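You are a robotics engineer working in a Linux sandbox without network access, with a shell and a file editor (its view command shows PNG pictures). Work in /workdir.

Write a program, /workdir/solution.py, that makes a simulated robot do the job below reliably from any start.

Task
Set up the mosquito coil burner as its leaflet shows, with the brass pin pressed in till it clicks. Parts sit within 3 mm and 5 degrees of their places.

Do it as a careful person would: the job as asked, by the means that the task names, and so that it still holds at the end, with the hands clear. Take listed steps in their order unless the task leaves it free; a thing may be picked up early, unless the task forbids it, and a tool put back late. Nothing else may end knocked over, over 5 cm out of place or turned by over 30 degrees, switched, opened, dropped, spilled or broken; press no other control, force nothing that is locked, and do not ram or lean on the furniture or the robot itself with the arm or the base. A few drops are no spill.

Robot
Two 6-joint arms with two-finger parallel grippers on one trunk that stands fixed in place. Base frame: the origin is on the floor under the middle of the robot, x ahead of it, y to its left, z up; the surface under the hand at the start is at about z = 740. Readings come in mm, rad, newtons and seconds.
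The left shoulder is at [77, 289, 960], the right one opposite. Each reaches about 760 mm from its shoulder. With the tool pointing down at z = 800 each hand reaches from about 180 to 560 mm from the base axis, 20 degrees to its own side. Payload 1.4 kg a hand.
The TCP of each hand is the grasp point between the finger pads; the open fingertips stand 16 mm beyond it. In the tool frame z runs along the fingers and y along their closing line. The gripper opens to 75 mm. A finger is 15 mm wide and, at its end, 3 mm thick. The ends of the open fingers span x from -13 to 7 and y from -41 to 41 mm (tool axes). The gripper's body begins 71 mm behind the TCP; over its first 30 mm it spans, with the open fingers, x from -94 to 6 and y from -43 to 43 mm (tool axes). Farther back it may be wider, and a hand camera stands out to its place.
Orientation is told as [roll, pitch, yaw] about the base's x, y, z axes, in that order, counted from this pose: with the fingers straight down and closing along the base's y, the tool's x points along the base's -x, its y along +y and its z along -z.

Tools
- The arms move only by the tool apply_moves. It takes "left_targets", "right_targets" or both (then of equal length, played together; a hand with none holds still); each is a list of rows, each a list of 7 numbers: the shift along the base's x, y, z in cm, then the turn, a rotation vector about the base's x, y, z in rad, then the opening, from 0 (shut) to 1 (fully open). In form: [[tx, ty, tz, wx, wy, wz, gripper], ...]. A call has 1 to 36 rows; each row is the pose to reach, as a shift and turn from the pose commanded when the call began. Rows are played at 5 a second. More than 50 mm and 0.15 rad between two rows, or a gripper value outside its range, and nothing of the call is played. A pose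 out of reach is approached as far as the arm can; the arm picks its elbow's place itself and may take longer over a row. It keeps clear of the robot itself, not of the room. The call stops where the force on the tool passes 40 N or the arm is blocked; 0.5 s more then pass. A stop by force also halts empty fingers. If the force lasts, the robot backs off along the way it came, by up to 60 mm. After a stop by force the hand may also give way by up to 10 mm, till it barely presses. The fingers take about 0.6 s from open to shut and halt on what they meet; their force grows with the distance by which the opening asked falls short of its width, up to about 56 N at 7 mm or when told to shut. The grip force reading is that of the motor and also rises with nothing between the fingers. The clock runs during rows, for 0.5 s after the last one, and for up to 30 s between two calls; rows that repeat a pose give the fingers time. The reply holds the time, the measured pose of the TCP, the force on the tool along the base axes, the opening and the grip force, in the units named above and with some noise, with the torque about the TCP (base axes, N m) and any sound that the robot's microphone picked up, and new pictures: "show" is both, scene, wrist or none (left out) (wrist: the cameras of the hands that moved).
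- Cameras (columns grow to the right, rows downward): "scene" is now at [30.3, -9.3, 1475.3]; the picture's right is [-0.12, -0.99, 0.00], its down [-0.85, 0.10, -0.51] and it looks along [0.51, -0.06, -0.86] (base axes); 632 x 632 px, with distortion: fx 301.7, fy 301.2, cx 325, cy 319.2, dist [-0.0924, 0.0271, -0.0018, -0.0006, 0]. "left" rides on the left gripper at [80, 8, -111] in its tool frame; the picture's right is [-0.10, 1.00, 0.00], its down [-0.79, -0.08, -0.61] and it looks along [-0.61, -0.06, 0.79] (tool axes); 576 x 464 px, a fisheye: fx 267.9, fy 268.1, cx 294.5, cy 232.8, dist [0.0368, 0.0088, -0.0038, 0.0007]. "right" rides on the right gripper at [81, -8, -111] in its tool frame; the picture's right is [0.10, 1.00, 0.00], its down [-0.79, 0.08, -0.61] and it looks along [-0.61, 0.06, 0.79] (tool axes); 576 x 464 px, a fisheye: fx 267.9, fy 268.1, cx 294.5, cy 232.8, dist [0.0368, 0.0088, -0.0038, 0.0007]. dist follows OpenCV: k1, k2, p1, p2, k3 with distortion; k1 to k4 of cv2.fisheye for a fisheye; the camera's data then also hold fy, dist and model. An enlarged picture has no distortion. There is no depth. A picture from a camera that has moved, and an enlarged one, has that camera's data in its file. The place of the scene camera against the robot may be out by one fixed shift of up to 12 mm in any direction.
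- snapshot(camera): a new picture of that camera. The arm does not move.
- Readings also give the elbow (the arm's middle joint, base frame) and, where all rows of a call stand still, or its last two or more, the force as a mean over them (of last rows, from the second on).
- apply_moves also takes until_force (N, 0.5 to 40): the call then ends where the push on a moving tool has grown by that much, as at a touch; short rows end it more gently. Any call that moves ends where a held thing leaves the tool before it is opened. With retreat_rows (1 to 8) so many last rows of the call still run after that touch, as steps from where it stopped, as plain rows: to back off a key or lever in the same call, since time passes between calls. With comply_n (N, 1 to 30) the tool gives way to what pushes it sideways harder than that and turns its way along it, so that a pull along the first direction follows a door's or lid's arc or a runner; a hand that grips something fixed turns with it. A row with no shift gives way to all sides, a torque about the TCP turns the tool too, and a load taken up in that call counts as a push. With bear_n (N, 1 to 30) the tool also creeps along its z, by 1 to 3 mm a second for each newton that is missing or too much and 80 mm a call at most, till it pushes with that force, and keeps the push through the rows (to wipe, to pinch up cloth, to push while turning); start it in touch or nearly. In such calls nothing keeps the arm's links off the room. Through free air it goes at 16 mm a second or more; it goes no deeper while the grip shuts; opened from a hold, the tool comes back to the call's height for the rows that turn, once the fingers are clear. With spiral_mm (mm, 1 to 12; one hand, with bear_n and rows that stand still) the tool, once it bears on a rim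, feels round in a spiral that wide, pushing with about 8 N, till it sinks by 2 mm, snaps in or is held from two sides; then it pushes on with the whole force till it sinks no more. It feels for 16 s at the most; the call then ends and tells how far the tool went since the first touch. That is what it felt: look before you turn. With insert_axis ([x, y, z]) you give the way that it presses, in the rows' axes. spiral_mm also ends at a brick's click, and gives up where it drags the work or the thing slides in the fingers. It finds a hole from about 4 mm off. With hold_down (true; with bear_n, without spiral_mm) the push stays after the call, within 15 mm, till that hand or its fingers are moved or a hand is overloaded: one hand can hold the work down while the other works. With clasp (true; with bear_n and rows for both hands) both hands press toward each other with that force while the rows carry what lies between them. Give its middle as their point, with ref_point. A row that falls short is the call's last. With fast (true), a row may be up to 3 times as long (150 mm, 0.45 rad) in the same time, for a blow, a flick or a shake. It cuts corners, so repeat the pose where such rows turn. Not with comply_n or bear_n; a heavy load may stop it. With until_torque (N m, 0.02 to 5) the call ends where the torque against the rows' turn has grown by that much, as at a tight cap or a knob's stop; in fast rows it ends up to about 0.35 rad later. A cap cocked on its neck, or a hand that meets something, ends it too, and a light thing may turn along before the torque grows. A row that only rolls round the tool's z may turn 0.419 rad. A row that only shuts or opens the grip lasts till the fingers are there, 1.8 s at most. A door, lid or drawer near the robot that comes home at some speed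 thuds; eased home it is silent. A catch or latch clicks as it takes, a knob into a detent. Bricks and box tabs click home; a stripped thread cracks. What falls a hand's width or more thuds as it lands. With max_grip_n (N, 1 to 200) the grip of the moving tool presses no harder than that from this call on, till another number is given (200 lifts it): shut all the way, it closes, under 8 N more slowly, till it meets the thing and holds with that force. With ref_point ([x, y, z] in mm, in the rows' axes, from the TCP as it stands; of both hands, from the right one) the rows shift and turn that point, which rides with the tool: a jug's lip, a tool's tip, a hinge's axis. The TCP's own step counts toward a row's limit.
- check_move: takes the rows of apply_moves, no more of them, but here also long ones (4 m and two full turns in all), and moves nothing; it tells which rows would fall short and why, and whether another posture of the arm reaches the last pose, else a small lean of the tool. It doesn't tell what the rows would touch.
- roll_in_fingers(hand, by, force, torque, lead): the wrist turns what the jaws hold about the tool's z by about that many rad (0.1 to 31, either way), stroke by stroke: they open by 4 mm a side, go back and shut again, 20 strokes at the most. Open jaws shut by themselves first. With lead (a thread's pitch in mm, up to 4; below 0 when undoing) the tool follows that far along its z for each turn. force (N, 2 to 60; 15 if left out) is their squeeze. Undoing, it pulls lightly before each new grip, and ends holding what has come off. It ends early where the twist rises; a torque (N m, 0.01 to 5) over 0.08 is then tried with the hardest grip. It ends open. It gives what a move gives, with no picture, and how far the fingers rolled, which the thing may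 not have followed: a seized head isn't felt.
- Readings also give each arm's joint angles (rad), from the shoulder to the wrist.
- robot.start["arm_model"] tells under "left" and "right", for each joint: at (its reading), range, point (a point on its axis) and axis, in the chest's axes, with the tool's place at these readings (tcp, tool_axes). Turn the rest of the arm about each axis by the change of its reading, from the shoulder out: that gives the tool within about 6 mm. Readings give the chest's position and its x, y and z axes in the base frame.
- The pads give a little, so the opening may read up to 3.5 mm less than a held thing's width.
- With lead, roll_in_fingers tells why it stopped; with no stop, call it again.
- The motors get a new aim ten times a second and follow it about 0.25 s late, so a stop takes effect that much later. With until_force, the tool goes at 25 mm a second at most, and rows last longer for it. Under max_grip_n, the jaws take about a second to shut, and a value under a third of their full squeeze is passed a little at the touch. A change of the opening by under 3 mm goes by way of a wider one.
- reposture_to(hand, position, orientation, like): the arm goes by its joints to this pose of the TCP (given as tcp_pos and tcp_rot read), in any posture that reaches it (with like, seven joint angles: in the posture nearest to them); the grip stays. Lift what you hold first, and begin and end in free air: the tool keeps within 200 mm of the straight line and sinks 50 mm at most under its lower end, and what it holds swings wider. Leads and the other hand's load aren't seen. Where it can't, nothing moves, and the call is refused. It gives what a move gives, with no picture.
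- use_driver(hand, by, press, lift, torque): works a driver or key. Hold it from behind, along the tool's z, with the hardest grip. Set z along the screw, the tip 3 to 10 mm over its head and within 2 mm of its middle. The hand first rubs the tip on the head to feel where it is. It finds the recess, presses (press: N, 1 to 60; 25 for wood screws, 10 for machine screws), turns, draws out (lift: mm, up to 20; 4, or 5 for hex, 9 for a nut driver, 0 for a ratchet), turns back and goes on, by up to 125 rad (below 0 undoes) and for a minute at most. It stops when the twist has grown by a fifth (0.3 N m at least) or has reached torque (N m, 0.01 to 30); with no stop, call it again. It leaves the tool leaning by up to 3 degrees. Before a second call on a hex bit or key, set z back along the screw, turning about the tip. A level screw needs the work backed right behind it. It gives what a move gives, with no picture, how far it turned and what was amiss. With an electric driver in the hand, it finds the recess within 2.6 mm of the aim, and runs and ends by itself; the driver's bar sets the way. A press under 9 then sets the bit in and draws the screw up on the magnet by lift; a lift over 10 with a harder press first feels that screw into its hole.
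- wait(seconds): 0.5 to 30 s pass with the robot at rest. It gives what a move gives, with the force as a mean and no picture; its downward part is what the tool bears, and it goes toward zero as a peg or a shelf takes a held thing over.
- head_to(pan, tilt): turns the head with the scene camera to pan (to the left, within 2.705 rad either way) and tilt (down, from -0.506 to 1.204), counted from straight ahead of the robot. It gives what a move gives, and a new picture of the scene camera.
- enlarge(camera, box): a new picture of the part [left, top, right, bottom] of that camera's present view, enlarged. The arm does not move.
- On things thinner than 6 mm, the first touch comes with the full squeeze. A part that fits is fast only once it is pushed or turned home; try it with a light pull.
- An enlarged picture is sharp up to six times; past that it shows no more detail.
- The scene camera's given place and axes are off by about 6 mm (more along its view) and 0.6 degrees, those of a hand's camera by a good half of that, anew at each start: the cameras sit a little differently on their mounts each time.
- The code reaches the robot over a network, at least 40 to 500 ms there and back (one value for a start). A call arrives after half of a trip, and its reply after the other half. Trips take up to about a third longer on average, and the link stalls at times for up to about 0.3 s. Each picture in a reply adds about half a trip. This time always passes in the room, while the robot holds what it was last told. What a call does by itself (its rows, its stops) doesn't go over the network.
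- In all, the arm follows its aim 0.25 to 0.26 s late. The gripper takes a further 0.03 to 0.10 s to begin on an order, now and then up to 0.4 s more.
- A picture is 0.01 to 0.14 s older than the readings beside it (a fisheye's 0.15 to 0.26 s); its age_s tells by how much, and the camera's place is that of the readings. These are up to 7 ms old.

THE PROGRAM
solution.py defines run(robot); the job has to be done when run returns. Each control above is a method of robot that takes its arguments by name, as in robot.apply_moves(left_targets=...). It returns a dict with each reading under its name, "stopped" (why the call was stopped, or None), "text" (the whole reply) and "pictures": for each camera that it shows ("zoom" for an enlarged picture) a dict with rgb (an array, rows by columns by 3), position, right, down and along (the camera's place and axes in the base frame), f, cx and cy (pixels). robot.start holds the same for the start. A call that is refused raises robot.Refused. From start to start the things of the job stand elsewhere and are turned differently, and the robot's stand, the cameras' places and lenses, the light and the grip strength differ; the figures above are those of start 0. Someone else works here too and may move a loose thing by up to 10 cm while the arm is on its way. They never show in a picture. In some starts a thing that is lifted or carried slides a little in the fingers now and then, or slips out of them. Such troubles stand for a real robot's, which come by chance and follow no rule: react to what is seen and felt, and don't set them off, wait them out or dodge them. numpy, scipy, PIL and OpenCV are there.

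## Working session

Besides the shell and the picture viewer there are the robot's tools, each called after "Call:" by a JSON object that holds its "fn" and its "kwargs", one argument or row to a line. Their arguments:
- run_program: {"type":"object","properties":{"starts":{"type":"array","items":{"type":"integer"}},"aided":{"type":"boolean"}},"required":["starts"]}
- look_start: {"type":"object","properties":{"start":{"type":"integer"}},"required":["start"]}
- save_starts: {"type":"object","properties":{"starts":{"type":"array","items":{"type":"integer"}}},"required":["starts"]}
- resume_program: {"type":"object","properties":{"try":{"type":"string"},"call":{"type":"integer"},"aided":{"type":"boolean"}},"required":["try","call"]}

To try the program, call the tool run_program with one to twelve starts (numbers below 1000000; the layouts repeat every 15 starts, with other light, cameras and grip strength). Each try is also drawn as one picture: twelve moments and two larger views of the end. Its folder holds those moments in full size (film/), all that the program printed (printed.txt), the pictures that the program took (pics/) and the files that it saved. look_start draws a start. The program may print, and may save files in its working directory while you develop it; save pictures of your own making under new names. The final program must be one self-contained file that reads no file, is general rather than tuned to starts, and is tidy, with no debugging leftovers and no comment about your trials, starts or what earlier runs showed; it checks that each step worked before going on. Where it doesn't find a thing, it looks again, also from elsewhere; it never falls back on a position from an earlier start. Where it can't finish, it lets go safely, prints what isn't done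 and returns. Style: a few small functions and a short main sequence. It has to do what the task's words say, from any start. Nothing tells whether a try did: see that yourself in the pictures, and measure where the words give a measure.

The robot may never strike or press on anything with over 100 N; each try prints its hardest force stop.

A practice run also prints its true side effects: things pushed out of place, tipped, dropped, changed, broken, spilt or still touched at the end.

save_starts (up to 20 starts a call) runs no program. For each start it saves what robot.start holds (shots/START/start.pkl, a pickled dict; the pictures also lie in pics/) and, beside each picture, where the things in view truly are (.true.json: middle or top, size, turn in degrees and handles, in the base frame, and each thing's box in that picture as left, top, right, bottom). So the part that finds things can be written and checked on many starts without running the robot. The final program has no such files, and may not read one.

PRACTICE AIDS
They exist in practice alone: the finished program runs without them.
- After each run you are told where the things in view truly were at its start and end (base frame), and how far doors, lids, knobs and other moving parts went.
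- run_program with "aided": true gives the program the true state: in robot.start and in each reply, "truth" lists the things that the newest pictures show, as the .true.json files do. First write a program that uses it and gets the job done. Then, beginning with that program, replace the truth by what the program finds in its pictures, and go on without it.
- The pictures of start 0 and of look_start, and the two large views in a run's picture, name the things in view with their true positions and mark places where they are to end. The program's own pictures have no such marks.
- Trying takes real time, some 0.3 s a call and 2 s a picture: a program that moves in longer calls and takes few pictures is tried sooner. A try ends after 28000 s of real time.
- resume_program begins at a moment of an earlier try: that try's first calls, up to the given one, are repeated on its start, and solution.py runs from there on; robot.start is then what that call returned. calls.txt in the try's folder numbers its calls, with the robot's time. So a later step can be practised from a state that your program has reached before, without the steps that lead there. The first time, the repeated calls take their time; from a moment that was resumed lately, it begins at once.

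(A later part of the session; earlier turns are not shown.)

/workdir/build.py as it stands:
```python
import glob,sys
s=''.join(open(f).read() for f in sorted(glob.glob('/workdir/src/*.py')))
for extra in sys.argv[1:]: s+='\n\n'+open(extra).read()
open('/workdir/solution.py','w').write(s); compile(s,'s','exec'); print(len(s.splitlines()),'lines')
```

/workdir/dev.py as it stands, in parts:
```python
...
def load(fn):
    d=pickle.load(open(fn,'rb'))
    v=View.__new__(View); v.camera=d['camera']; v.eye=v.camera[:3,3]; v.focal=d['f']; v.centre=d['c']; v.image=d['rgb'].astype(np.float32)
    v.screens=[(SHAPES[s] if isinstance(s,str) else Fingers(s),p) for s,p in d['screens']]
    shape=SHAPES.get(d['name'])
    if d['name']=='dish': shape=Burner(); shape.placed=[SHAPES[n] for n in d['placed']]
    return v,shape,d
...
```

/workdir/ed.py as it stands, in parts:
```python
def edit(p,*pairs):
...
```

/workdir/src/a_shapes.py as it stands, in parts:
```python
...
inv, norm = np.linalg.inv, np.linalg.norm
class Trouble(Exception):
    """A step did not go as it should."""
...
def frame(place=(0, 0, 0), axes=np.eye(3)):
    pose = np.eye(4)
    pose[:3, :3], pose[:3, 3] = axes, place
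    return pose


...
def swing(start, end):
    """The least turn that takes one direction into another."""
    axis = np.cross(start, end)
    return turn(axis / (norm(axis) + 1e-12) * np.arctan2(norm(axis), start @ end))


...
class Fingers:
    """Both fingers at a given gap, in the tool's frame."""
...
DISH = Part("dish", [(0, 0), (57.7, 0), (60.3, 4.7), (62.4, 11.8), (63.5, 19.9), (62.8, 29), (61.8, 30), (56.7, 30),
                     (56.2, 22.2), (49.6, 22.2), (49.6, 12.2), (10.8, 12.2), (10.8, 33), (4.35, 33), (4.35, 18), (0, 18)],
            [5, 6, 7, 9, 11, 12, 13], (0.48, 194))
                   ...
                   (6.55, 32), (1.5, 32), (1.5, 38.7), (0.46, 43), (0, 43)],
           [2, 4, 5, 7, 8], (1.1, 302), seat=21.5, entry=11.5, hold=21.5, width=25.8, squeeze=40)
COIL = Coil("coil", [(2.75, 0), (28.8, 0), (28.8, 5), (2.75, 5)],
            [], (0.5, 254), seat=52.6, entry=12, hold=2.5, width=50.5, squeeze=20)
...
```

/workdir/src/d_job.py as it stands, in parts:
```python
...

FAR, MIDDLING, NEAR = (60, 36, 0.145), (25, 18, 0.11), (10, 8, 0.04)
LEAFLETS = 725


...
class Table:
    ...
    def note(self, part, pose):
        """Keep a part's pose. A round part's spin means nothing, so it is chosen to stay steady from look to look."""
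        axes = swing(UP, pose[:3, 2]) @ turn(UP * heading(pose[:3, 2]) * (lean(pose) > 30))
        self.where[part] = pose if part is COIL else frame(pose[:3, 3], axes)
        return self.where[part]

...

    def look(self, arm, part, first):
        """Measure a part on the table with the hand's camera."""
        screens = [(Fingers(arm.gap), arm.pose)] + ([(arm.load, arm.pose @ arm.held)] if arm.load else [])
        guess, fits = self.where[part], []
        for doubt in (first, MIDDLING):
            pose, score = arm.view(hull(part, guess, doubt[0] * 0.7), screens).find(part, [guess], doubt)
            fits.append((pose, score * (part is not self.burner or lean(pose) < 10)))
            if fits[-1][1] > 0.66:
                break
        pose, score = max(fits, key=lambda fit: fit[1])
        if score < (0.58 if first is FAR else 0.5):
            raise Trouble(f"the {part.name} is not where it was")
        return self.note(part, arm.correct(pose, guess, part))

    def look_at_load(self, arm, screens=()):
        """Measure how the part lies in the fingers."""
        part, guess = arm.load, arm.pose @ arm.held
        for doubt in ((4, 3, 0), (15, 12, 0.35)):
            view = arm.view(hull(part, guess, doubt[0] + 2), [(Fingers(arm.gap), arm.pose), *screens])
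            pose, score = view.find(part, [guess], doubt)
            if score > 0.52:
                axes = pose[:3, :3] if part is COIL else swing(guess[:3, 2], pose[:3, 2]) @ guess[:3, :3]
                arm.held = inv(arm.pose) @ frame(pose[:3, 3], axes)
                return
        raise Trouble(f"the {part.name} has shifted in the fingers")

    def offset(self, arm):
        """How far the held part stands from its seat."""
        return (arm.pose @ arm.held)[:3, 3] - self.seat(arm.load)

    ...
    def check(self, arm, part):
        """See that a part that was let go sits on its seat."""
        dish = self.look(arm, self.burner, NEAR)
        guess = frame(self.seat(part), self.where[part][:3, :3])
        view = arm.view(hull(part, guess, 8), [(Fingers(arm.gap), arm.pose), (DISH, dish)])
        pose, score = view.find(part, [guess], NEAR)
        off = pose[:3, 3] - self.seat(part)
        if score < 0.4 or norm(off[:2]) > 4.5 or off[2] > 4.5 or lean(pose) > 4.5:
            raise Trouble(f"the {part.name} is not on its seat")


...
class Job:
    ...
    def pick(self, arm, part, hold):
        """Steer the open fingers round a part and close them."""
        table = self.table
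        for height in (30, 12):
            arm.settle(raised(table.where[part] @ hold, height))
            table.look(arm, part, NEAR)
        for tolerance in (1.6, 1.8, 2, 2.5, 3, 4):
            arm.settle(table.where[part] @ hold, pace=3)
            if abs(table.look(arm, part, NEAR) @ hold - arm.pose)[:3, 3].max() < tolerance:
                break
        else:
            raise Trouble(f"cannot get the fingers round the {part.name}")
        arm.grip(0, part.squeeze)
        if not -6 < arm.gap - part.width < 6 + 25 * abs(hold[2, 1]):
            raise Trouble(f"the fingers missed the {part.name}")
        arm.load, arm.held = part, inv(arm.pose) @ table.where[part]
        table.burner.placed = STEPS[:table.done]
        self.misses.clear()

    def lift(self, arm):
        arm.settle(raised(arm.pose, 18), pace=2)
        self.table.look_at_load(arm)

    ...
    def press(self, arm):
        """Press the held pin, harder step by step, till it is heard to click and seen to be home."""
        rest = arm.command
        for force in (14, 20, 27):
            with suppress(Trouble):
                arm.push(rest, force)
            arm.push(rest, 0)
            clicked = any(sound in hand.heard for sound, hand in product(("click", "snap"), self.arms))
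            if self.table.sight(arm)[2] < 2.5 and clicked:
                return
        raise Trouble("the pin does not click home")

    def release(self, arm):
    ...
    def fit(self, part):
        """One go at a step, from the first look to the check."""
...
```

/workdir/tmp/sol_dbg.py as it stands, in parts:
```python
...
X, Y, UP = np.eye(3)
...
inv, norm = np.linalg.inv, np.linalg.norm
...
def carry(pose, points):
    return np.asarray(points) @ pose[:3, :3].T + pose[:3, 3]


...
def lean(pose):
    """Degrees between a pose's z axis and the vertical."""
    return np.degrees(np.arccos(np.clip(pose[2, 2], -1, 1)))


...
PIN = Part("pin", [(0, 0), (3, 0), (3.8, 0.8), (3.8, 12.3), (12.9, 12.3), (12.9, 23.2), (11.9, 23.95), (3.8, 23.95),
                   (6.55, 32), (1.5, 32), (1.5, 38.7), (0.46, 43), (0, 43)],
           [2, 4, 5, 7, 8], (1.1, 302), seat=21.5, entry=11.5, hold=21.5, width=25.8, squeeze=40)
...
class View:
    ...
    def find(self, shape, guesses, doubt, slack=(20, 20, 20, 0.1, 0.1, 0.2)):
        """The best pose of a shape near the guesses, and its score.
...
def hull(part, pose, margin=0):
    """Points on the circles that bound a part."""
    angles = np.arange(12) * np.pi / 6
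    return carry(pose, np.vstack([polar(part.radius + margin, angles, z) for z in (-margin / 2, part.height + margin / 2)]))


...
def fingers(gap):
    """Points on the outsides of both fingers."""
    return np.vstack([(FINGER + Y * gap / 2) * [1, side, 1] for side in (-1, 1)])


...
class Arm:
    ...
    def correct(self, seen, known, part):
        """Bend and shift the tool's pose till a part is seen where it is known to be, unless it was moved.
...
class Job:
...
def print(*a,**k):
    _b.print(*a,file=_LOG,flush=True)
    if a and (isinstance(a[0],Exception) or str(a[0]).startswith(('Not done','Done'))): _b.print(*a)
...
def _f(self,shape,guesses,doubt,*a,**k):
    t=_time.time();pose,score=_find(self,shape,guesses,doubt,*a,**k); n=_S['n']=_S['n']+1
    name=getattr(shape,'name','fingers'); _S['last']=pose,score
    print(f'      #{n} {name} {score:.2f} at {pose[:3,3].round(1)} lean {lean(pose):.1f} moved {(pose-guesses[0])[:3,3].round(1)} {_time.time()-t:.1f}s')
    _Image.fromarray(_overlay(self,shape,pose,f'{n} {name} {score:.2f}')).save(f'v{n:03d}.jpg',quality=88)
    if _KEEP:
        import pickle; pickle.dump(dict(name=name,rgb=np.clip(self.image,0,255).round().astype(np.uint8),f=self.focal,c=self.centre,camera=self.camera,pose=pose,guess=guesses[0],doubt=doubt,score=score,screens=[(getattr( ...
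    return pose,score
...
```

View /workdir/tmp/m.jpg

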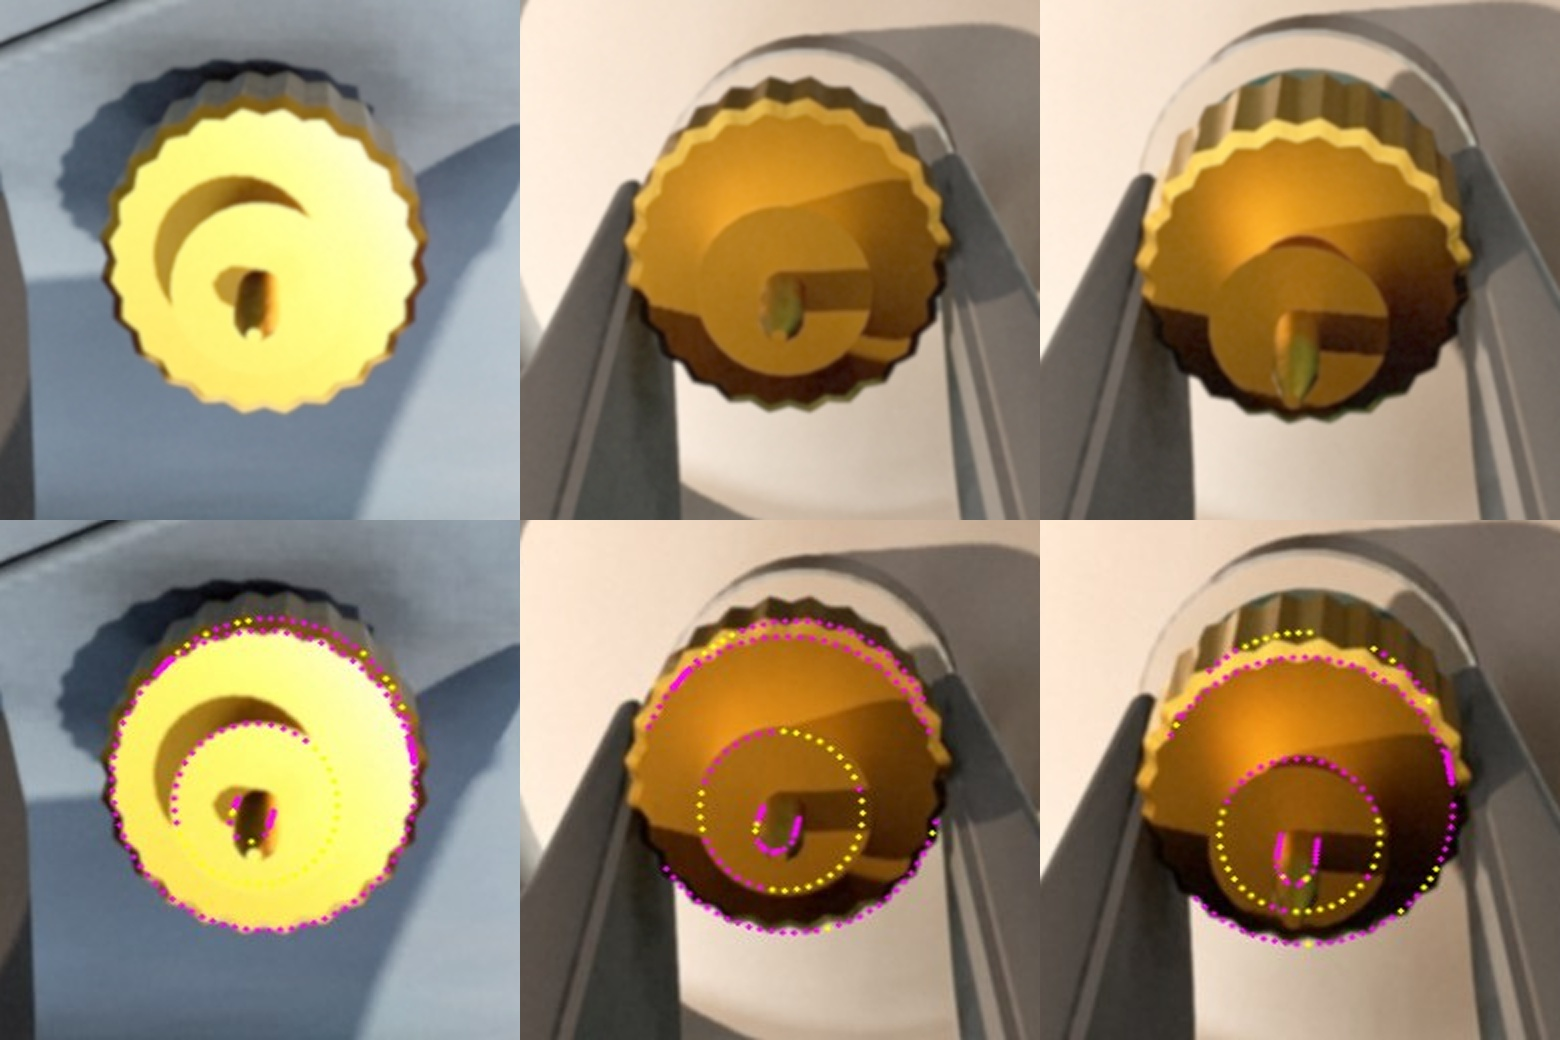

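```bash
cd /workdir && cat > t26.py <<'E'
from dev import *
import sys
d0='runs/045_start237/'
for rings in ([2,4,5,7,8],[2,4,5,6,7,8]):
    PIN.rings=rings; print(rings)
    for n in (63,64,65,67,68,70,72,73,79,83,89):
        v,s,d=load(d0+f'v{n:03d}.pkl'); out=[]
        for doubt in (d['doubt'],(15,12,.35)):
            p,sc=v.find(s,[d['guess']],doubt); m=carry(p,UP*21.5)
            out.append(f"{sc:.2f} dist {norm(m-v.eye)-norm(carry(d['pose'],UP*21.5)-v.eye):5.1f} lean {lean(p):5.1f}")
        print(n,d['doubt'],out)
E
python3 t26.py
```

```text
[2, 4, 5, 7, 8]
63 (60, 36, 0.145) ['0.77 dist  -0.0 lean  48.4', '0.77 dist   0.2 lean  48.6']
64 (25, 18, 0.11) ['0.66 dist   0.0 lean  50.1', '0.67 dist   0.0 lean  50.1']
65 (10, 8, 0.04) ['0.61 dist  -0.0 lean  50.9', '0.63 dist   0.0 lean  51.2']
67 (10, 8, 0.04) ['0.68 dist   0.0 lean  53.7', '0.65 dist   0.2 lean  53.9']
68 (10, 8, 0.04) ['0.64 dist  -0.0 lean  53.6', '0.66 dist  -1.3 lean  56.9']
70 (10, 8, 0.04) ['0.62 dist   1.2 lean  60.4', '0.63 dist  -0.1 lean  55.7']
72 (4, 3, 0) ['0.59 dist   0.2 lean  54.4', '0.59 dist   0.2 lean  54.2']
73 (4, 3, 0) ['0.61 dist   0.0 lean   1.3', '0.77 dist  -8.3 lean   3.6']
79 (4, 3, 0) ['0.60 dist   0.0 lean   0.1', '0.79 dist  -8.2 lean   4.3']
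83 (4, 3, 0) ['0.60 dist   0.0 lean   0.6', '0.78 dist  -9.1 lean   4.6']
89 (4, 3, 0) ['0.60 dist  -0.1 lean   4.2', '0.78 dist -14.6 lean  13.0']
[2, 4, 5, 6, 7, 8]
63 (60, 36, 0.145) ['0.73 dist -14.8 lean  50.3', '0.78 dist -15.4 lean  51.0']
64 (25, 18, 0.11) ['0.64 dist -11.8 lean  49.4', '0.63 dist -11.7 lean  49.3']
65 (10, 8, 0.04) ['0.70 dist -11.3 lean  51.0', '0.70 dist -11.3 lean  51.0']
67 (10, 8, 0.04) ['0.73 dist -11.2 lean  50.9', '0.73 dist -10.9 lean  51.4']
68 (10, 8, 0.04) ['0.53 dist  -2.4 lean  56.9', '0.65 dist  -9.3 lean  54.4']
70 (10, 8, 0.04) ['0.50 dist  -2.1 lean  54.6', '0.70 dist  -9.5 lean  50.8']
72 (4, 3, 0) ['0.49 dist   1.3 lean  58.3', '0.70 dist  -8.0 lean  50.4']
73 (4, 3, 0) ['0.50 dist  -5.4 lean   3.9', '0.75 dist  -8.2 lean   3.7']
79 (4, 3, 0) ['0.53 dist  -3.8 lean   1.7', '0.77 dist  -8.0 lean   4.3']
83 (4, 3, 0) ['0.76 dist  -9.0 lean   4.6', '0.75 dist  -9.0 lean   4.6']
89 (4, 3, 0) ['0.49 dist  -1.5 lean   2.9', '0.72 dist -14.3 lean  12.1']
```

```bash
cd /workdir && cat > t27.py <<'E'
from dev import *
import random
random.seed(1)
fs=[]
for r in ('034','045','038','033','032'):
    for lg in glob.glob(f'runs/{r}_*/log.txt'):
        for l in open(lg):
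            w=l.split()
            if len(w)>2 and w[0][0]=='#' and w[1]=='pin': fs.append(os.path.dirname(lg)+f'/v{int(w[0][1:]):03d}.pkl')
fs=[f for f in fs if os.path.exists(f) and '237' not in f]; random.shuffle(fs); print(len(fs))
rows=[]
for f in fs[:330]:
    v,s,d=load(f); head=norm(v.eye-d['pose'][:3,3])>450; res=[]
    if d['score']<.55: continue
    for rings in ([2,4,5,7,8],[2,4,5,6,7,8]):
        PIN.rings=rings
        p,sc=v.find(s,[d['pose']],(10,8,.04) if not head else (10,0,0),(20,20,20,.1,.1,.2) if not head else (20,20,20,.02,.02,.3)); res.append((p,sc))
    (a,sa),(b,sb)=res; m=UP*21.5
    rows.append((head,d['doubt'][0],sa,sb,norm(carry(b,m)-v.eye)-norm(carry(a,m)-v.eye),np.degrees(np.arccos(min(1,a[:3,2]@b[:3,2])))))
    if sb<.62 or abs(rows[-1][4])>3 and not head: print(f,np.round(rows[-1],2))
R=np.array(rows,float)
for head in (0,1):
  for db in np.unique(R[R[:,0]==head,1]):
    Q=R[(R[:,0]==head)&(R[:,1]==db)]
    print(head,db,len(Q),*[np.percentile(Q[:,k],[2,20,50,98]).round(2) for k in (2,3,4,5)])
E
timeout 550 python3 t27.py
```

```text
820
runs/034_start42/v006.pkl [ 1.   35.    0.69  0.59 45.27  9.28]
runs/045_start226/v008.pkl [ 1.  35.   0.6  0.6  0.   0. ]
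runs/038_start46/v006.pkl [ 1.   35.    0.64  0.52  9.94  7.89]
runs/038_start48/v084.pkl [ 1.   35.    0.64  0.62  1.2   0.57]
runs/032_start31/v031.pkl [ 1.   35.    0.66  0.56 24.3   6.48]
runs/032_start31/v096.pkl [  1.    35.     0.55   0.58 -11.79   0.94]
runs/032_start33/v079.pkl [ 1.   35.    0.62  0.61 15.94  1.3 ]
runs/045_start255/v006.pkl [ 1.   35.    0.64  0.51  5.27  1.96]
runs/038_start46/v031.pkl [ 1.   35.    0.62  0.52 15.4   2.56]
runs/032_start31/v068.pkl [  1.    35.     0.63   0.58 -14.22   5.59]
runs/038_start46/v140.pkl [ 1.   35.    0.6   0.6  -7.46  0.44]
runs/032_start31/v110.pkl [ 1.   35.    0.6   0.59  4.53  0.93]
runs/032_start31/v079.pkl [ 1.   35.    0.62  0.57 -2.4   2.05]
runs/032_start32/v047.pkl [ 1.   35.    0.63  0.6  -3.86  0.8 ]
runs/045_start226/v006.pkl [ 1.   35.    0.58  0.5  -5.45  4.32]
runs/032_start31/v059.pkl [ 1.   35.    0.59  0.6   5.12  0.71]
runs/032_start30/v081.pkl [ 1.   35.    0.59  0.59 -5.9   1.16]
runs/045_start258/v035.pkl [  1.    35.     0.69   0.61 -24.37   0.15]
runs/034_start34/v006.pkl [ 1.   35.    0.67  0.6  -9.55  1.78]
runs/045_start258/v006.pkl [  1.    35.     0.7    0.62 -24.57   0.36]
runs/038_start45/v188.pkl [ 1.   35.    0.61  0.61  0.    0.  ]
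runs/038_start46/v133.pkl [ 1.   35.    0.54  0.56  8.86  0.62]
runs/038_start48/v096.pkl [ 1.   35.    0.59  0.57  7.7   0.86]
runs/032_start32/v033.pkl [  1.    35.     0.68   0.57 -15.39   0.64]
runs/038_start48/v105.pkl [ 1.   35.    0.62  0.61  7.54  0.79]
runs/038_start46/v071.pkl [ 1.   35.    0.65  0.5  14.06  6.72]
runs/038_start45/v461.pkl [ 1.   35.    0.56  0.55 -4.1   1.56]
runs/038_start46/v143.pkl [ 1.   35.    0.56  0.54 10.49  3.18]
runs/038_start46/v135.pkl [ 1.   35.    0.58  0.57  0.23  0.25]
runs/032_start31/v043.pkl [  1.    35.     0.63   0.57 -13.18   5.2 ]
runs/038_start46/v008.pkl [ 1.   35.    0.58  0.58  0.    0.  ]
runs/032_start31/v006.pkl [ 1.   35.    0.66  0.55 20.87  6.29]
runs/045_start225/v033.pkl [ 1.   35.    0.58  0.51  9.74 21.03]
runs/038_start46/v134.pkl [ 1.   35.    0.58  0.57 -2.5   0.65]
runs/038_start46/v033.pkl [ 1.  35.   0.6  0.6  0.   0. ]
runs/038_start46/v126.pkl [ 1.   35.    0.6   0.57 -4.9   0.5 ]
runs/032_start31/v081.pkl [ 1.   35.    0.6   0.6  25.45  2.24]
0 4.0 87 [0.76 0.83 0.87 0.9 ] [0.75 0.82 0.85 0.87] [-0.33  0.16  0.29  0.78] [0.07 0.22 0.28 0.41]
0 10.0 67 [0.7  0.8  0.83 0.9 ] [0.7  0.78 0.81 0.86] [-0.5  -0.03  0.13  0.43] [0.03 0.08 0.22 0.56]
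0 25.0 17 [0.76 0.78 0.81 0.85] [0.75 0.76 0.78 0.81] [-0.34 -0.15  0.08  0.26] [0.05 0.11 0.13 0.32]
0 60.0 17 [0.77 0.83 0.85 0.88] [0.77 0.81 0.83 0.86] [-1.31 -0.25 -0.11  0.19] [0.08 0.1  0.15 0.37]
1 35.0 117 [0.56 0.62 0.69 0.91] [0.51 0.6  0.68 0.89] [-21.92  -5.39   0.    23.2 ] [0.   0.   0.31 7.51]
```

```bash
cd /workdir && cat > t28.py <<'E'
from dev import *
import random
random.seed(1)
fs=[]
for r in ('034','045','038','033','032'):
    for lg in glob.glob(f'runs/{r}_*/log.txt'):
        for l in open(lg):
            w=l.split()
            if len(w)>2 and w[0][0]=='#' and w[1]=='pin' and float(w[2])>.7: fs.append(os.path.dirname(lg)+f'/v{int(w[0][1:]):03d}.pkl')
rows=[]
for f in fs:
    v,s,d=load(f); head=norm(v.eye-d['pose'][:3,3])>450; res=[]
    if not head: continue
    for rings in ([2,4,5,7,8],[2,4,5,6,7,8]):
        PIN.rings=rings
        p,sc=v.find(s,[d['pose']],(10,0,0),(20,20,20,.02,.02,.3)); res.append(sc)
    rows.append(res+[lean(d['pose'])])
R=np.array(rows);print(len(R)); print(np.percentile(R,[0,5,20,50,95],axis=0)); print(np.percentile(R[:,1]-R[:,0],[0,5,50,95,100])); print(R[R[:,1]<.76])
E
timeout 550 python3 t28.py
python3 - <<'E'
import glob,re,numpy as np,collections
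# load-view scores by part, and how many steering rounds a pick needs
sc=collections.defaultdict(list); rounds=collections.Counter()
for r in ('031','032','033','034','045','038'):
  for lg in glob.glob(f'/workdir/runs/{r}_*/log.txt'):
    L=open(lg).read().split('\n')
    for i,l in enumerate(L):
        if l.startswith('  OFF') and L[i-2].startswith('      #') and 'dish' not in L[i-2]:
            w=L[i-2].split(); sc[w[1]].append(float([x for x in w[2:4] if x[0].isdigit()][0]))
        if l.startswith('pick'):
            n=0
            for m in L[i+1:]:
                if m.startswith('    settle'): n+=1
                elif not m.startswith('      #'): break
            rounds[(n-2,m.startswith('    grip'))]+=1
for k,v in sc.items(): print(k,len(v),np.percentile(v,[0,1,5,20,50,95]))
print(sorted(rounds.items()))
E
```

```text
130
[[  0.66   0.63   0.38]
 [  0.72   0.72   0.63]
 [  0.79   0.79   1.  ]
 [  0.86   0.84   2.17]
 [  0.9    0.89 130.1 ]]
[-0.07 -0.05 -0.01  0.    0.02]
[[  0.73   0.73 129.92]
 [  0.73   0.73 130.02]
 [  0.76   0.76 129.87]
 [  0.74   0.74 129.93]
 [  0.76   0.69  46.64]
 [  0.74   0.73  57.24]
 [  0.73   0.73 130.34]
 [  0.72   0.72 130.3 ]
 [  0.72   0.72 130.16]
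 [  0.71   0.71  93.96]
 [  0.74   0.74 130.18]
 [  0.71   0.71  93.89]
 [  0.73   0.73 129.9 ]
 [  0.7    0.7  153.69]
 [  0.73   0.73 129.93]
 [  0.73   0.73 129.84]
 [  0.73   0.76  87.88]
 [  0.66   0.63  47.66]
 [  0.74   0.74 130.34]
 [  0.7    0.64  47.35]
 [  0.76   0.76 130.41]
 [  0.73   0.73 123.95]
 [  0.77   0.75  92.79]]
ash 187 [0.66  0.67  0.68  0.702 0.73  0.78 ]
pin 207 [0.55 0.6  0.71 0.83 0.86 0.89]
coil 206 [0.82 0.83 0.83 0.85 0.86 0.89]
cover 183 [0.53   0.5382 0.56   0.65   0.73   0.78  ]
[((-1, False), 1), ((0, False), 5), ((1, False), 3), ((1, True), 108), ((2, False), 1), ((2, True), 32), ((3, True), 5), ((4, False), 1), ((4, True), 1), ((5, False), 3), ((5, True), 1), ((6, False), 5), ((6, True), 1)]
```

```bash
cd /workdir && cp -r src tmp/src_045 && cat ed.py && python3 - <<'E'
from ed import edit
edit('src/a_shapes.py','[2, 4, 5, 7, 8], (1.1, 302)','[2, 4, 5, 6, 7, 8], (1.1, 302)')
edit('src/d_job.py','''    def look(self, arm, part, first):
        """Measure a part on the table with the hand's camera."""
        screens = [(Fingers(arm.gap), arm.pose)] + ([(arm.load, arm.pose @ arm.held)] if arm.load else [])
        guess, fits = self.where[part], []
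        for doubt in (first, MIDDLING):
            pose, score = arm.view(hull(part, guess, doubt[0] * 0.7), screens).find(part, [guess], doubt)
            fits.append((pose, score * (part is not self.burner or lean(pose) < 10)))
            if fits[-1][1] > 0.66:
                break
        pose, score = max(fits, key=lambda fit: fit[1])
        if score < (0.58 if first is FAR else 0.5):
            raise Trouble(f"the {part.name} is not where it was")
        return self.note(part, arm.correct(pose, guess, part))

    def look_at_load(self, arm, screens=()):
        """Measure how the part lies in the fingers."""
        part, guess = arm.load, arm.pose @ arm.held
        for doubt in ((4, 3, 0), (15, 12, 0.35)):
            view = arm.view(hull(part, guess, doubt[0] + 2), [(Fingers(arm.gap), arm.pose), *screens])
            pose, score = view.find(part, [guess], doubt)
            if score > 0.52:
                axes = pose[:3, :3] if part is COIL else swing(guess[:3, 2], pose[:3, 2]) @ guess[:3, :3]
                arm.held = inv(arm.pose) @ frame(pose[:3, 3], axes)
                return
        raise Trouble(f"the {part.name} has shifted in the fingers")
''','''    def measure(self, arm, part, guess, doubts, screens):
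        """A part's pose as the hand's camera sees it, and its score; each further doubt is tried while that is poor."""
        best, top = guess, 0.0
        for doubt in doubts:
            view = arm.view(hull(part, guess, max(0.7 * doubt[0], 6)), [(Fingers(arm.gap), arm.pose), *screens])
            pose, score = view.find(part, [guess], doubt)
            if score > top + 0.03 and (part is not self.burner or lean(pose) < 10):
                best, top = pose, score
            if top > 0.66:
                break
        return best, top

    def look(self, arm, part, doubt):
        """Measure a part on the table."""
        screens = [(arm.load, arm.pose @ arm.held)] if arm.load else []
        pose, score = self.measure(arm, part, self.where[part], (doubt, MIDDLING), screens)
        if score < (0.58 if doubt is FAR else 0.5):
            raise Trouble(f"the {part.name} is not where it was")
        return self.note(part, arm.correct(pose, self.where[part], part))

    def look_at_load(self, arm, screens=()):
        """Measure how the part lies in the fingers."""
        part, guess = arm.load, arm.pose @ arm.held
        pose, score = self.measure(arm, part, guess, (HELD, SLIPPED), screens)
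        if score < 0.5:
            raise Trouble(f"the {part.name} has shifted in the fingers")
        axes = pose[:3, :3] if part is COIL else swing(guess[:3, 2], pose[:3, 2]) @ guess[:3, :3]
        arm.held = inv(arm.pose) @ frame(pose[:3, 3], axes)
''')
edit('src/d_job.py','''FAR, MIDDLING, NEAR = (60, 36, 0.145), (25, 18, 0.11), (10, 8, 0.04)
''','''FAR, MIDDLING, NEAR = (60, 36, 0.145), (25, 18, 0.11), (10, 8, 0.04)
SLIPPED, HELD = (15, 12, 0.35), (4, 3, 0)
''')
edit('src/d_job.py','''        view = arm.view(hull(part, guess, 8), [(Fingers(arm.gap), arm.pose), (DISH, dish)])
        pose, score = view.find(part, [guess], NEAR)
''','''        pose, score = self.measure(arm, part, guess, [NEAR], [(DISH, dish)])
''')
edit('src/d_job.py','''(1.6, 1.8, 2, 2.5, 3, 4):''','''(1.6, 1.9, 2.5, 8):''')
edit('src/d_job.py','''                return
        raise Trouble("the pin does not click home")''','''                return
        if not clicked:
            self.lift(arm)
        raise Trouble("the pin does not click home")''')
E
python3 build.py x_dbg.py; cp runs/045_start237/state175.pkl tmp/resume.pkl
```

```text
def edit(p,*pairs):
    s=open(p).read()
    for a,b in pairs:
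        if isinstance(a,tuple):
            i=s.index(a[0]); j=s.index(a[1],i) if a[1] else len(s); s=s[:i]+b+s[j:]
        else:
            assert a in s,a
            s=s.replace(a,b)
    open(p,'w').write(s)
1057 linesTraceback (most recent call last):
  File "<stdin>", line 2, in <module>
  File "/workdir/ed.py", line 3, in edit
    for a,b in pairs:
        ^^^
ValueError: too many values to unpack (expected 2)
```

Call:
{"fn": "resume_program", "kwargs": {
  "try": "045_start237",
  "call": 175
}}

```text
start 237: the program ran to its end; ended at 872 s after 201 calls; force stops 0; side effects: none; picture: runs/048_start237/film.png
truly, at the start (base frame, mm): burner dish middle [487.0, 48.0, 756.0], turned 173.0 degrees; ash pan middle [638.0, 14.0, 750.0], turned 20.0 degrees; mosquito coil middle [426.0, -237.0, 778.0], turned -76.0 degrees; burner cover middle [519.0, 245.0, 780.0], turned 5.0 degrees; coil pin middle [422.0, -127.0, 761.0], turned -41.0 degrees; coil rest middle [392.0, -246.0, 761.0], turned -76.0 degrees
truly, at the end (base frame, mm): burner dish middle [487.0, 48.0, 756.0], turned 173.0 degrees; ash pan middle [488.0, 49.0, 762.0], turned 19.0 degrees; mosquito coil middle [486.0, 48.0, 796.0], turned -25.0 degrees; burner cover middle [487.0, 49.0, 802.0], turned -18.0 degrees; coil pin middle [487.0, 48.0, 783.0], turned 7.0 degrees; new drag disc middle [470.0, -530.0, 744.0], turned -90.0 degrees; coil rest middle [392.0, -244.0, 761.0], turned -75.0 degrees; reel spool middle [610.0, -505.0, 765.0], turned -90.0 degrees
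the pin has shifted in the fingers
Done: the burner is set up.
```

```bash
cd /workdir && python3 - <<'E'
from ed import edit
edit('src/a_shapes.py',('[2, 4, 5, 7, 8], (1.1, 302)','[2, 4, 5, 6, 7, 8], (1.1, 302)'))
edit('src/d_job.py',(('    def look(self, arm, part, first):','    def offset(self, arm):'),'''    def measure(self, arm, part, guess, doubts, screens):
        """A part's pose as the hand's camera sees it, and its score; each further doubt is tried while that is poor."""
        best, top = guess, 0.0
        for doubt in doubts:
            view = arm.view(hull(part, guess, max(0.7 * doubt[0], 6)), [(Fingers(arm.gap), arm.pose), *screens])
            pose, score = view.find(part, [guess], doubt)
            if score > top + 0.03 and (part is not self.burner or lean(pose) < 10):
                best, top = pose, score
            if top > 0.66:
                break
        return best, top

    def look(self, arm, part, doubt):
        """Measure a part on the table."""
        screens = [(arm.load, arm.pose @ arm.held)] if arm.load else []
        pose, score = self.measure(arm, part, self.where[part], (doubt, MIDDLING), screens)
        if score < (0.58 if doubt is FAR else 0.5):
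            raise Trouble(f"the {part.name} is not where it was")
        return self.note(part, arm.correct(pose, self.where[part], part))

    def look_at_load(self, arm, screens=()):
        """Measure how the part lies in the fingers."""
        part, guess = arm.load, arm.pose @ arm.held
        pose, score = self.measure(arm, part, guess, (HELD, SLIPPED), screens)
        if score < 0.5:
            raise Trouble(f"the {part.name} has shifted in the fingers")
        axes = pose[:3, :3] if part is COIL else swing(guess[:3, 2], pose[:3, 2]) @ guess[:3, :3]
        arm.held = inv(arm.pose) @ frame(pose[:3, 3], axes)

'''),
('''FAR, MIDDLING, NEAR = (60, 36, 0.145), (25, 18, 0.11), (10, 8, 0.04)
''','''FAR, MIDDLING, NEAR = (60, 36, 0.145), (25, 18, 0.11), (10, 8, 0.04)
SLIPPED, HELD = (15, 12, 0.35), (4, 3, 0)
'''),
('''        view = arm.view(hull(part, guess, 8), [(Fingers(arm.gap), arm.pose), (DISH, dish)])
        pose, score = view.find(part, [guess], NEAR)
''','''        pose, score = self.measure(arm, part, guess, [NEAR], [(DISH, dish)])
'''),
('''(1.6, 1.8, 2, 2.5, 3, 4):''','''(1.6, 1.9, 2.5, 8):'''),
('''                return
        raise Trouble("the pin does not click home")''','''                return
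        if not clicked:
            self.lift(arm)
        raise Trouble("the pin does not click home")'''))
E
python3 build.py x_dbg.py; diff -r src tmp/src_045 | grep -c '^[<>]'; ./lg 237 048 | awk '/FIT coil/{exit} 1' | cut -c1-130
```

```text
1062 lines
51
/workdir/runs/048_start237
clear []
FIT pin after call 175
survey []
 plan left fits True at [462. 32. 780.] lean 108 tilt 58 q [0.92 1. 1.59 0.37 2.37 -1.86]
 plan left fits True at [462. 30. 780.] lean 109 tilt -54 q [0.82 0.81 1.74 0.02 2.46 0.88]
pick ['left', 'pin']
 settle [435.8 19.8 809. ] miss [1.3 -0.5 -0.4] F [0. 1.1 -0.8] gap 45.6 t 468.0
 settle [435.8 19.8 791. ] miss [1.5 -0.5 0.4] F [0.5 -0.5 -0.1] gap 45.6 t 473.9
 settle [435.9 19.9 779.1] miss [1.1 -1.2 1.8] F [0.8 0.2 0.3] gap 45.6 t 479.6
 settle [435.9 19.9 779.1] miss [1.2 -0.9 1.7] F [-0.1 0.4 1.1] gap 45.6 t 484.7
 grip (0, 40) force 34.5 F [0.4 -0.3 0.7] gap 25.2 t 488.6
the pin has shifted in the fingers
clear []
set_down ['left']
 plan left fits True at [315. 172. 742.] lean 52 tilt -32 q [0.41 0.32 2.54 -0.11 1.52 -0.06]
 settle [301.1 177.8 791.2] miss [-1.3 0.6 -0.8] F [-0.7 -0.5 -1.4] gap 24.8 t 510.8
 settle [301.1 177.8 780.2] miss [0.3 1. -0.6] F [0.9 -1. -0.2] gap 24.8 t 515.5
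 settle [301.1 177.8 774.2] miss [0.7 0.3 3.3] F [-1.1 -0.5 2.7] gap 24.8 t 519.8
 settle [301.1 177.8 768.2] miss [0.8 -0. 8.9] F [-0.6 0.3 6.3] gap 24.8 t 524.1
 settle [302. 177.8 776.1] miss [-0.1 -0.1 1.6] F [-0.2 -0.6 0.4] gap 24.8 t 528.0
release ['left']
 grip (45.8,) force 0.1 F [0.3 0.7 0.2] gap 45.8 t 529.9
 settle [301.8 177.8 799.6] miss [-1.2 1.1 -0.8] F [0.2 0.1 -0.2] gap 45.8 t 535.0
FIT pin after call 222
survey []
 plan left fits True at [320. 170. 742.] lean 52 tilt -32 q [0.43 0.33 2.51 -0.11 1.58 0.06]
 plan left fits True at [319. 170. 741.] lean 47 tilt -27 q [0.43 0.29 2.53 -0.08 1.57 0.04]
pick ['left', 'pin']
 settle [300.9 176.9 795.2] miss [-0.7 1. 0.9] F [-0.4 0.4 -0.3] gap 45.8 t 566.6
 settle [300.8 176.8 777.2] miss [-1.5 1.8 -0.6] F [-0.1 -0.1 -0.1] gap 45.8 t 571.3
 settle [300.9 176.8 765.2] miss [1.1 -1.2 0.1] F [0.7 0.3 0.1] gap 45.8 t 576.1
 grip (0, 40) force 34.4 F [-0.1 -0.1 -0.3] gap 24.6 t 579.1
lift ['left']
 settle [301.5 175.9 783.1] miss [-2.2 0.7 -1.9] F [-0.2 0.5 -0.6] gap 24.6 t 584.5
insert ['left', 'pin']
hover ['left', 'pin']
 OFF [-16.85 7.8 35.93] lean 0.9 held [0.84 -0.14 9.18] bend [-1.7 3.2 -0.7] [-29. 0. -0.]
 settle [465.1 42. 822.3] miss [0.7 0.2 -0.8] F [-0.3 -0.1 -0.3] gap 24.4 t 599.8
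 OFF [-1.05 -1.35 30.37] lean 1.2 held [0.75 -0.07 9.32] bend [-2.3 2.9 -1. ] [-31. 1. -0.]
 settle [465.1 42. 808.4] miss [-0.8 1. -5.9] F [-0.6 0.3 -1.4] gap 24.4 t 605.0
 OFF [-0.6 -0.03 13.68] lean 2.3 held [1.86 0.18 7.99] bend [-2. 4.2 -0.9] [-34. -3. -1.]
 settle [464.2 42.3 799.9] miss [-0. 0.4 2.3] F [-0.6 0.7 0.2] gap 24.4 t 611.0
 settle [464.2 42.3 797.4] miss [0.8 -1.2 4. ] F [1.2 -0.2 -0.2] gap 24.4 t 615.4
 settle [464.2 42.3 794.9] miss [1. -0.4 2.6] F [-0.6 -0.9 0.5] gap 24.4 t 619.7
 OFF [0.18 -0.13 7.41] lean 1.1 held [1.31 0.09 8.65] bend [-1.7 3.6 -0.8] [-32. -3. -0.]
 settle [465. 42. 789.2] miss [0.3 -0. 5. ] F [1. -0.2 1.1] gap 24.4 t 625.4
 OFF [0.14 -0.21 4.34] lean 0.2 held [1.45 0.12 8.41] bend [-1.9 3.9 -0.9] [-33. -3. -1.]
press ['left']
 push 14 F [-0.1 0.1 11.7] gap 24.4 t 628.9
 push 0 F [-1.6 1.8 -1.3] gap 24.4 t 631.4
 OFF [-0.05 -0.18 -0.06] lean 0.4 held [1.45 0.07 8.33] bend [-1.9 3.7 -0.9] [-32. -2. -1.]
 !! call 268 apply_moves heard snap stopped None
 push 20 F [-0.7 0.1 16.8] gap 24.4 t 634.8 HEARD snap
 push 0 F [0.1 -0.8 -1.6] gap 24.4 t 637.3
 OFF [-0.08 -0.14 -0.07] lean 0.6 held [1.44 0.06 8.34] bend [-1.7 3.7 -0.8] [-31. -2. -1.]
release ['left']
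 grip (45.8,) force 0.0 F [0. 0.2 -0.5] gap 45.6 t 640.3
 settle [465.5 42.2 812.2] miss [3.1 -1.1 5.7] F [-0.7 -0.4 0.9] gap 45.6 t 645.4
check ['left', 'pin']
 CHECK [0.14 -0.02 -0.33] 1.0 0.83
clear []
```

```bash
cd /workdir && cat > x_stop.py <<'E'
_fit5=Job.fit
def _fit6(self,part):
    if part is COIL: raise SystemError('stop')
    return _fit5(self,part)
Job.fit=_fit6
E
python3 build.py x_dbg.py x_stop.py; cp runs/045_start237/state113.pkl tmp/resume.pkl
```

```text
1069 lines
```

Call:
{"fn": "resume_program", "kwargs": {
  "try": "045_start237",
  "call": 113
}}

```text
start 237: the program ran to its end; ended at 398 s after 55 calls; force stops 0; side effects: none; picture: runs/049_start237/film.png
truly, at the start (base frame, mm): burner dish middle [487.0, 48.0, 756.0], turned 173.0 degrees; ash pan middle [638.0, 14.0, 750.0], turned 20.0 degrees; mosquito coil middle [426.0, -237.0, 778.0], turned -76.0 degrees; burner cover middle [519.0, 245.0, 780.0], turned 5.0 degrees; coil pin middle [422.0, -127.0, 761.0], turned -41.0 degrees; coil rest middle [392.0, -246.0, 761.0], turned -76.0 degrees
truly, at the end (base frame, mm): burner dish middle [487.0, 48.0, 756.0], turned 173.0 degrees; ash pan middle [488.0, 48.0, 762.0], turned 19.0 degrees; mosquito coil middle [426.0, -237.0, 778.0], turned -76.0 degrees; burner cover middle [519.0, 245.0, 780.0], turned 5.0 degrees; coil pin middle [488.0, 49.0, 784.0], turned -130.0 degrees; new drag disc middle [470.0, -530.0, 744.0], turned -90.0 degrees; coil rest middle [392.0, -246.0, 761.0], turned -76.0 degrees; reel spool middle [610.0, -505.0, 765.0], turned -90.0 degrees
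Traceback (most recent call last):
  File "solution.py", line 1061, in run
    try: _run(_Proxy(robot))
         ~~~~^^^^^^^^^^^^^^^
  File "solution.py", line 966, in run
    job.fit(job.table.loose[0])
    ~~~~~~~^^^^^^^^^^^^^^^^^^^^
  File "solution.py", line 1067, in _fit6
    if part is COIL: raise SystemError('stop')
                     ^^^^^^^^^^^^^^^^^^^^^^^^^
SystemError: stop
```

```bash
cd /workdir && grep -v glide $(ls -d runs/*_start237 | tail -1)/log.txt | sed 's/  */ /g' | cut -c1-120; cp runs/045_start237/state205.pkl tmp/resume.pkl
```

```text
clear []
FIT pin after call 113
survey []
 #1 dish 0.86 at [468.9 44.8 740.2] lean 0.3 moved [-3.1 8.8 8.2] 0.6s
 #2 pin 0.57 at [310.6 174.5 730.5] lean 1.4 moved [ 0.6 -3.5 3.7] 0.2s
 #3 pin 0.85 at [322.1 168.2 737.6] lean 50.9 moved [28.9 -9.8 2.7] 0.4s
 #4 pin 0.47 at [320.5 185.7 753.7] lean 88.0 moved [32. 7.7 5.4] 0.3s
 #5 pin 0.67 at [298. 180.9 755.8] lean 126.2 moved [ 6.2 2.9 -3.9] 0.3s
 #6 coil 0.91 at [ 405.7 -238.3 779.6] lean 0.2 moved [-16.3 9.7 33.8] 1.1s
 #7 cover 0.81 at [505. 243.3 731.9] lean 1.7 moved [-17. -8.7 23.6] 0.2s
 plan left fits True at [320. 167. 742.] lean 52 tilt -27 q [ 0.43 0.27 2.54 -0.1 1.54 -0.08]
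 #8 pin 0.76 at [318.6 166.1 736.5] lean 50.6 moved [-1.8 -0.8 -5.9] 2.6s
 plan left fits True at [320. 166. 742.] lean 51 tilt -26 q [ 0.42 0.29 2.54 -0.13 1.51 -0.12]
 #9 pin 0.73 at [319.4 166.2 742.9] lean 50.8 moved [-0.5 -0.2 0.7] 0.4s
pick ['left', 'pin']
 settle [302.2 177.5 794.9] miss [ 0.8 -1. 2.3] F [0.5 0.6 0.8] gap 46.0 t 304.5
 #10 pin 0.72 at [320.4 166.3 742.5] lean 51.4 moved [0.8 0.3 0.3] 0.1s
 settle [302.1 177.5 776.8] miss [ 0.4 -0.5 1.4] F [ 0. -0.1 0.1] gap 46.0 t 309.2
 #11 pin 0.73 at [319.4 166.3 742.9] lean 51.0 moved [-0.4 0.2 0.5] 0.1s
 settle [302.1 177.5 764.9] miss [ 0.9 -0.2 0.3] F [0.5 0.4 0.5] gap 46.0 t 314.1
 #12 pin 0.75 at [319.2 166.2 742.3] lean 51.0 moved [-0.5 0.2 0. ] 0.1s
 grip (0, 40) force 35.2 F [-0.5 0.2 0.6] gap 24.4 t 317.1
lift ['left']
 settle [303.5 177.2 783. ] miss [-3.6 2.3 -1.2] F [ 0.2 -0.1 -1.2] gap 24.4 t 322.6
 #13 pin 0.73 at [316.4 168.4 758.9] lean 50.9 moved [ 0.5 -0.1 0.1] 0.1s
insert ['left', 'pin']
hover ['left', 'pin']
 #14 pin 0.75 at [469.8 44.9 801.8] lean 0.4 moved [0.5 0.5 0.7] 0.1s
 #15 dish 0.85 at [466.1 42.4 739.1] lean 3.9 moved [-2.9 -2.4 -0.9] 1.6s
 OFF [-0.48 3.18 41.23] lean 3.6 held [ 1.56 -0.1 9.16] bend [-2.6 2.7 -1.1] [-30. 3. -1.]
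 settle [464.7 41.8 822.2] miss [ 1.4 -0.1 0.6] F [-0.4 -0.4 -0.3] gap 24.4 t 336.4
 #16 pin 0.74 at [469.8 44.5 792.7] lean 1.1 moved [-0.4 -0.4 -0.9] 0.1s
 #17 dish 0.81 at [469.8 45.4 738.9] lean 0.9 moved [ 0.8 0.5 -1.1] 0.4s
 OFF [-0.24 -1.76 32.3 ] lean 0.8 held [ 0.99 -0.15 9.85] bend [-2. 3.4 -0.9] [-32. -1. -0.]
 settle [464.9 41.8 809. ] miss [-0.5 1.7 -4.7] F [-0.7 0.6 -0.6] gap 24.4 t 341.8
 #18 pin 0.74 at [468.5 47. 774.9] lean 0.8 moved [0.3 0.3 0.6] 0.2s
 #19 dish 0.81 at [468.4 45. 739.9] lean 0.4 moved [-0.6 0.1 -0.1] 0.3s
 OFF [ 0.12 1.79 13.48] lean 1.2 held [ 1.39 -0.12 9.36] bend [-1.8 3.7 -0.8] [-32. -2. -0.]
 settle [464.8 41.8 808.4] miss [ 0.8 -0.2 0.1] F [-0.4 0.9 -1.1] gap 24.4 t 346.6
 #20 pin 0.75 at [469.7 44.7 779.1] lean 0.2 moved [0. 0.1 0. ] 0.2s
 #21 dish 0.80 at [469.4 44.7 740.3] lean 0.2 moved [ 0.4 -0.2 0.3] 0.3s
 OFF [ 0.38 0.06 17.33] lean 0.4 held [ 1.44 -0.16 9.33] bend [-1.8 3.5 -0.8] [-32. -2. -0.]
 settle [464.2 42.2 801.4] miss [-0.1 -0.3 -0.9] F [-0.6 -0.7 -0.5] gap 24.4 t 352.9
 settle [464.2 42.2 798.9] miss [-0.2 0.4 -0.9] F [-1.2 1.2 -0.5] gap 24.4 t 357.2
 settle [464.2 42.2 796.4] miss [-0.3 -0.2 0.8] F [-0.4 0.3 0.3] gap 24.4 t 361.5
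 #22 pin 0.74 at [468. 45. 767.6] lean 0.3 moved [-0.2 -0.1 -0.3] 0.3s
 #23 dish 0.81 at [468.7 44.9 739.9] lean 0.1 moved [-0.3 -0. -0.1] 0.4s
 OFF [-0.68 0.06 6.18] lean 0.1 held [ 1.26 -0.19 9.52] bend [-1.7 3.6 -0.8] [-31. -2. -1.]
 settle [464.8 41.8 790.1] miss [-0.1 1. 3. ] F [-1.4 1.5 -0.1] gap 24.4 t 367.3
 #24 pin 0.72 at [468.5 46. 763.3] lean 0.7 moved [-0.4 -0.1 -0.3] 0.2s
 #25 dish 0.81 at [469.5 46. 739.6] lean 0.3 moved [ 0.5 1.1 -0.4] 0.4s
 OFF [-1.06 -0.01 2.18] lean 0.4 held [ 1.06 -0.22 9.73] bend [-1.9 3.8 -0.9] [-33. -3. -0.]
press ['left']
 push 14 F [ 1. 0.1 11.8] gap 24.4 t 370.9
 push 0 F [-1.3 0.5 0.5] gap 24.4 t 373.4
 #26 pin 0.75 at [468.5 43.6 761. ] lean 1.5 moved [ 1.2 -0.2 0.9] 0.1s
 #27 dish 0.81 at [468.5 43.8 740.3] lean 0.4 moved [-0.5 -1. 0.3] 0.4s
 OFF [ 0.17 -0.22 -0.81] lean 1.2 held [1.67 0.04 9.04] bend [-1.7 3.5 -0.8] [-31. -2. -0.]
 !! call 159 apply_moves heard snap stopped None
 push 20 F [ 0. -0.7 17.9] gap 24.4 t 376.9 HEARD snap
 push 0 F [-0.9 1.2 -1.8] gap 24.4 t 379.4
 #28 pin 0.76 at [469.1 44.8 761. ] lean 1.2 moved [ 0. 0. -0.] 0.1s
 #29 dish 0.81 at [468.9 45. 740.3] lean 0.0 moved [-0.1 0.1 0.3] 0.2s
 OFF [ 0.19 -0.21 -0.75] lean 1.3 held [1.67 0.06 9.04] bend [-1.8 3.5 -0.8] [-31. -2. -1.]
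release ['left']
 grip (45.8,) force 0.0 F [-0.4 0.9 -0.3] gap 45.6 t 382.2
 settle [465.5 40.9 813.2] miss [ 3.1 -1.4 2.9] F [-0.1 -1.6 -0.1] gap 45.6 t 387.3
check ['left', 'pin']
 #30 dish 0.82 at [469.6 45.4 739.9] lean 0.3 moved [ 0.6 0.6 -0.1] 0.3s
 #31 pin 0.77 at [469.2 44.6 760.3] lean 1.5 moved [ 0.2 -0.3 -1.2] 0.2s
 CHECK [ 0.19 -0.26 -1.25] 1.5 0.77
clear []
Traceback (most recent call last):
 File "solution.py", line 1061, in run
 try: _run(_Proxy(robot))
 ~~~~^^^^^^^^^^^^^^^
 File "solution.py", line 966, in run
 job.fit(job.table.loose[0])
 ~~~~~~~^^^^^^^^^^^^^^^^^^^^
 File "solution.py", line 1067, in _fit6
 if part is COIL: raise SystemError('stop')
 ^^^^^^^^^^^^^^^^^^^^^^^^^
SystemError: stop
```

Call:
{"fn": "resume_program", "kwargs": {
  "try": "045_start237",
  "call": 205
}}

```text
start 237: the program ran to its end; ended at 875 s after 178 calls; force stops 0; side effects: none; picture: runs/050_start237/film.png
truly, at the start (base frame, mm): burner dish middle [487.0, 48.0, 756.0], turned 173.0 degrees; ash pan middle [638.0, 14.0, 750.0], turned 20.0 degrees; mosquito coil middle [426.0, -237.0, 778.0], turned -76.0 degrees; burner cover middle [519.0, 245.0, 780.0], turned 5.0 degrees; coil pin middle [422.0, -127.0, 761.0], turned -41.0 degrees; coil rest middle [392.0, -246.0, 761.0], turned -76.0 degrees
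truly, at the end (base frame, mm): burner dish middle [489.0, 49.0, 756.0], turned 174.0 degrees; ash pan middle [489.0, 49.0, 762.0], turned 19.0 degrees; mosquito coil middle [426.0, -237.0, 778.0], turned -76.0 degrees; burner cover middle [519.0, 245.0, 780.0], turned 5.0 degrees; coil pin middle [489.0, 49.0, 783.0], turned -161.0 degrees; new drag disc middle [470.0, -530.0, 744.0], turned -90.0 degrees; coil rest middle [392.0, -246.0, 761.0], turned -76.0 degrees; reel spool middle [610.0, -505.0, 765.0], turned -90.0 degrees
the pin is not where it was
the left arm was stopped: stopped in row 12 (left hand): the held thing left the tool; the commanded pose is now the measured one
Traceback (most recent call last):
  File "solution.py", line 1061, in run
    try: _run(_Proxy(robot))
         ~~~~^^^^^^^^^^^^^^^
  File "solution.py", line 966, in run
    job.fit(job.table.loose[0])
    ~~~~~~~^^^^^^^^^^^^^^^^^^^^
  File "solution.py", line 1067, in _fit6
    if part is COIL: raise SystemError('stop')
                     ^^^^^^^^^^^^^^^^^^^^^^^^^
SystemError: stop
```

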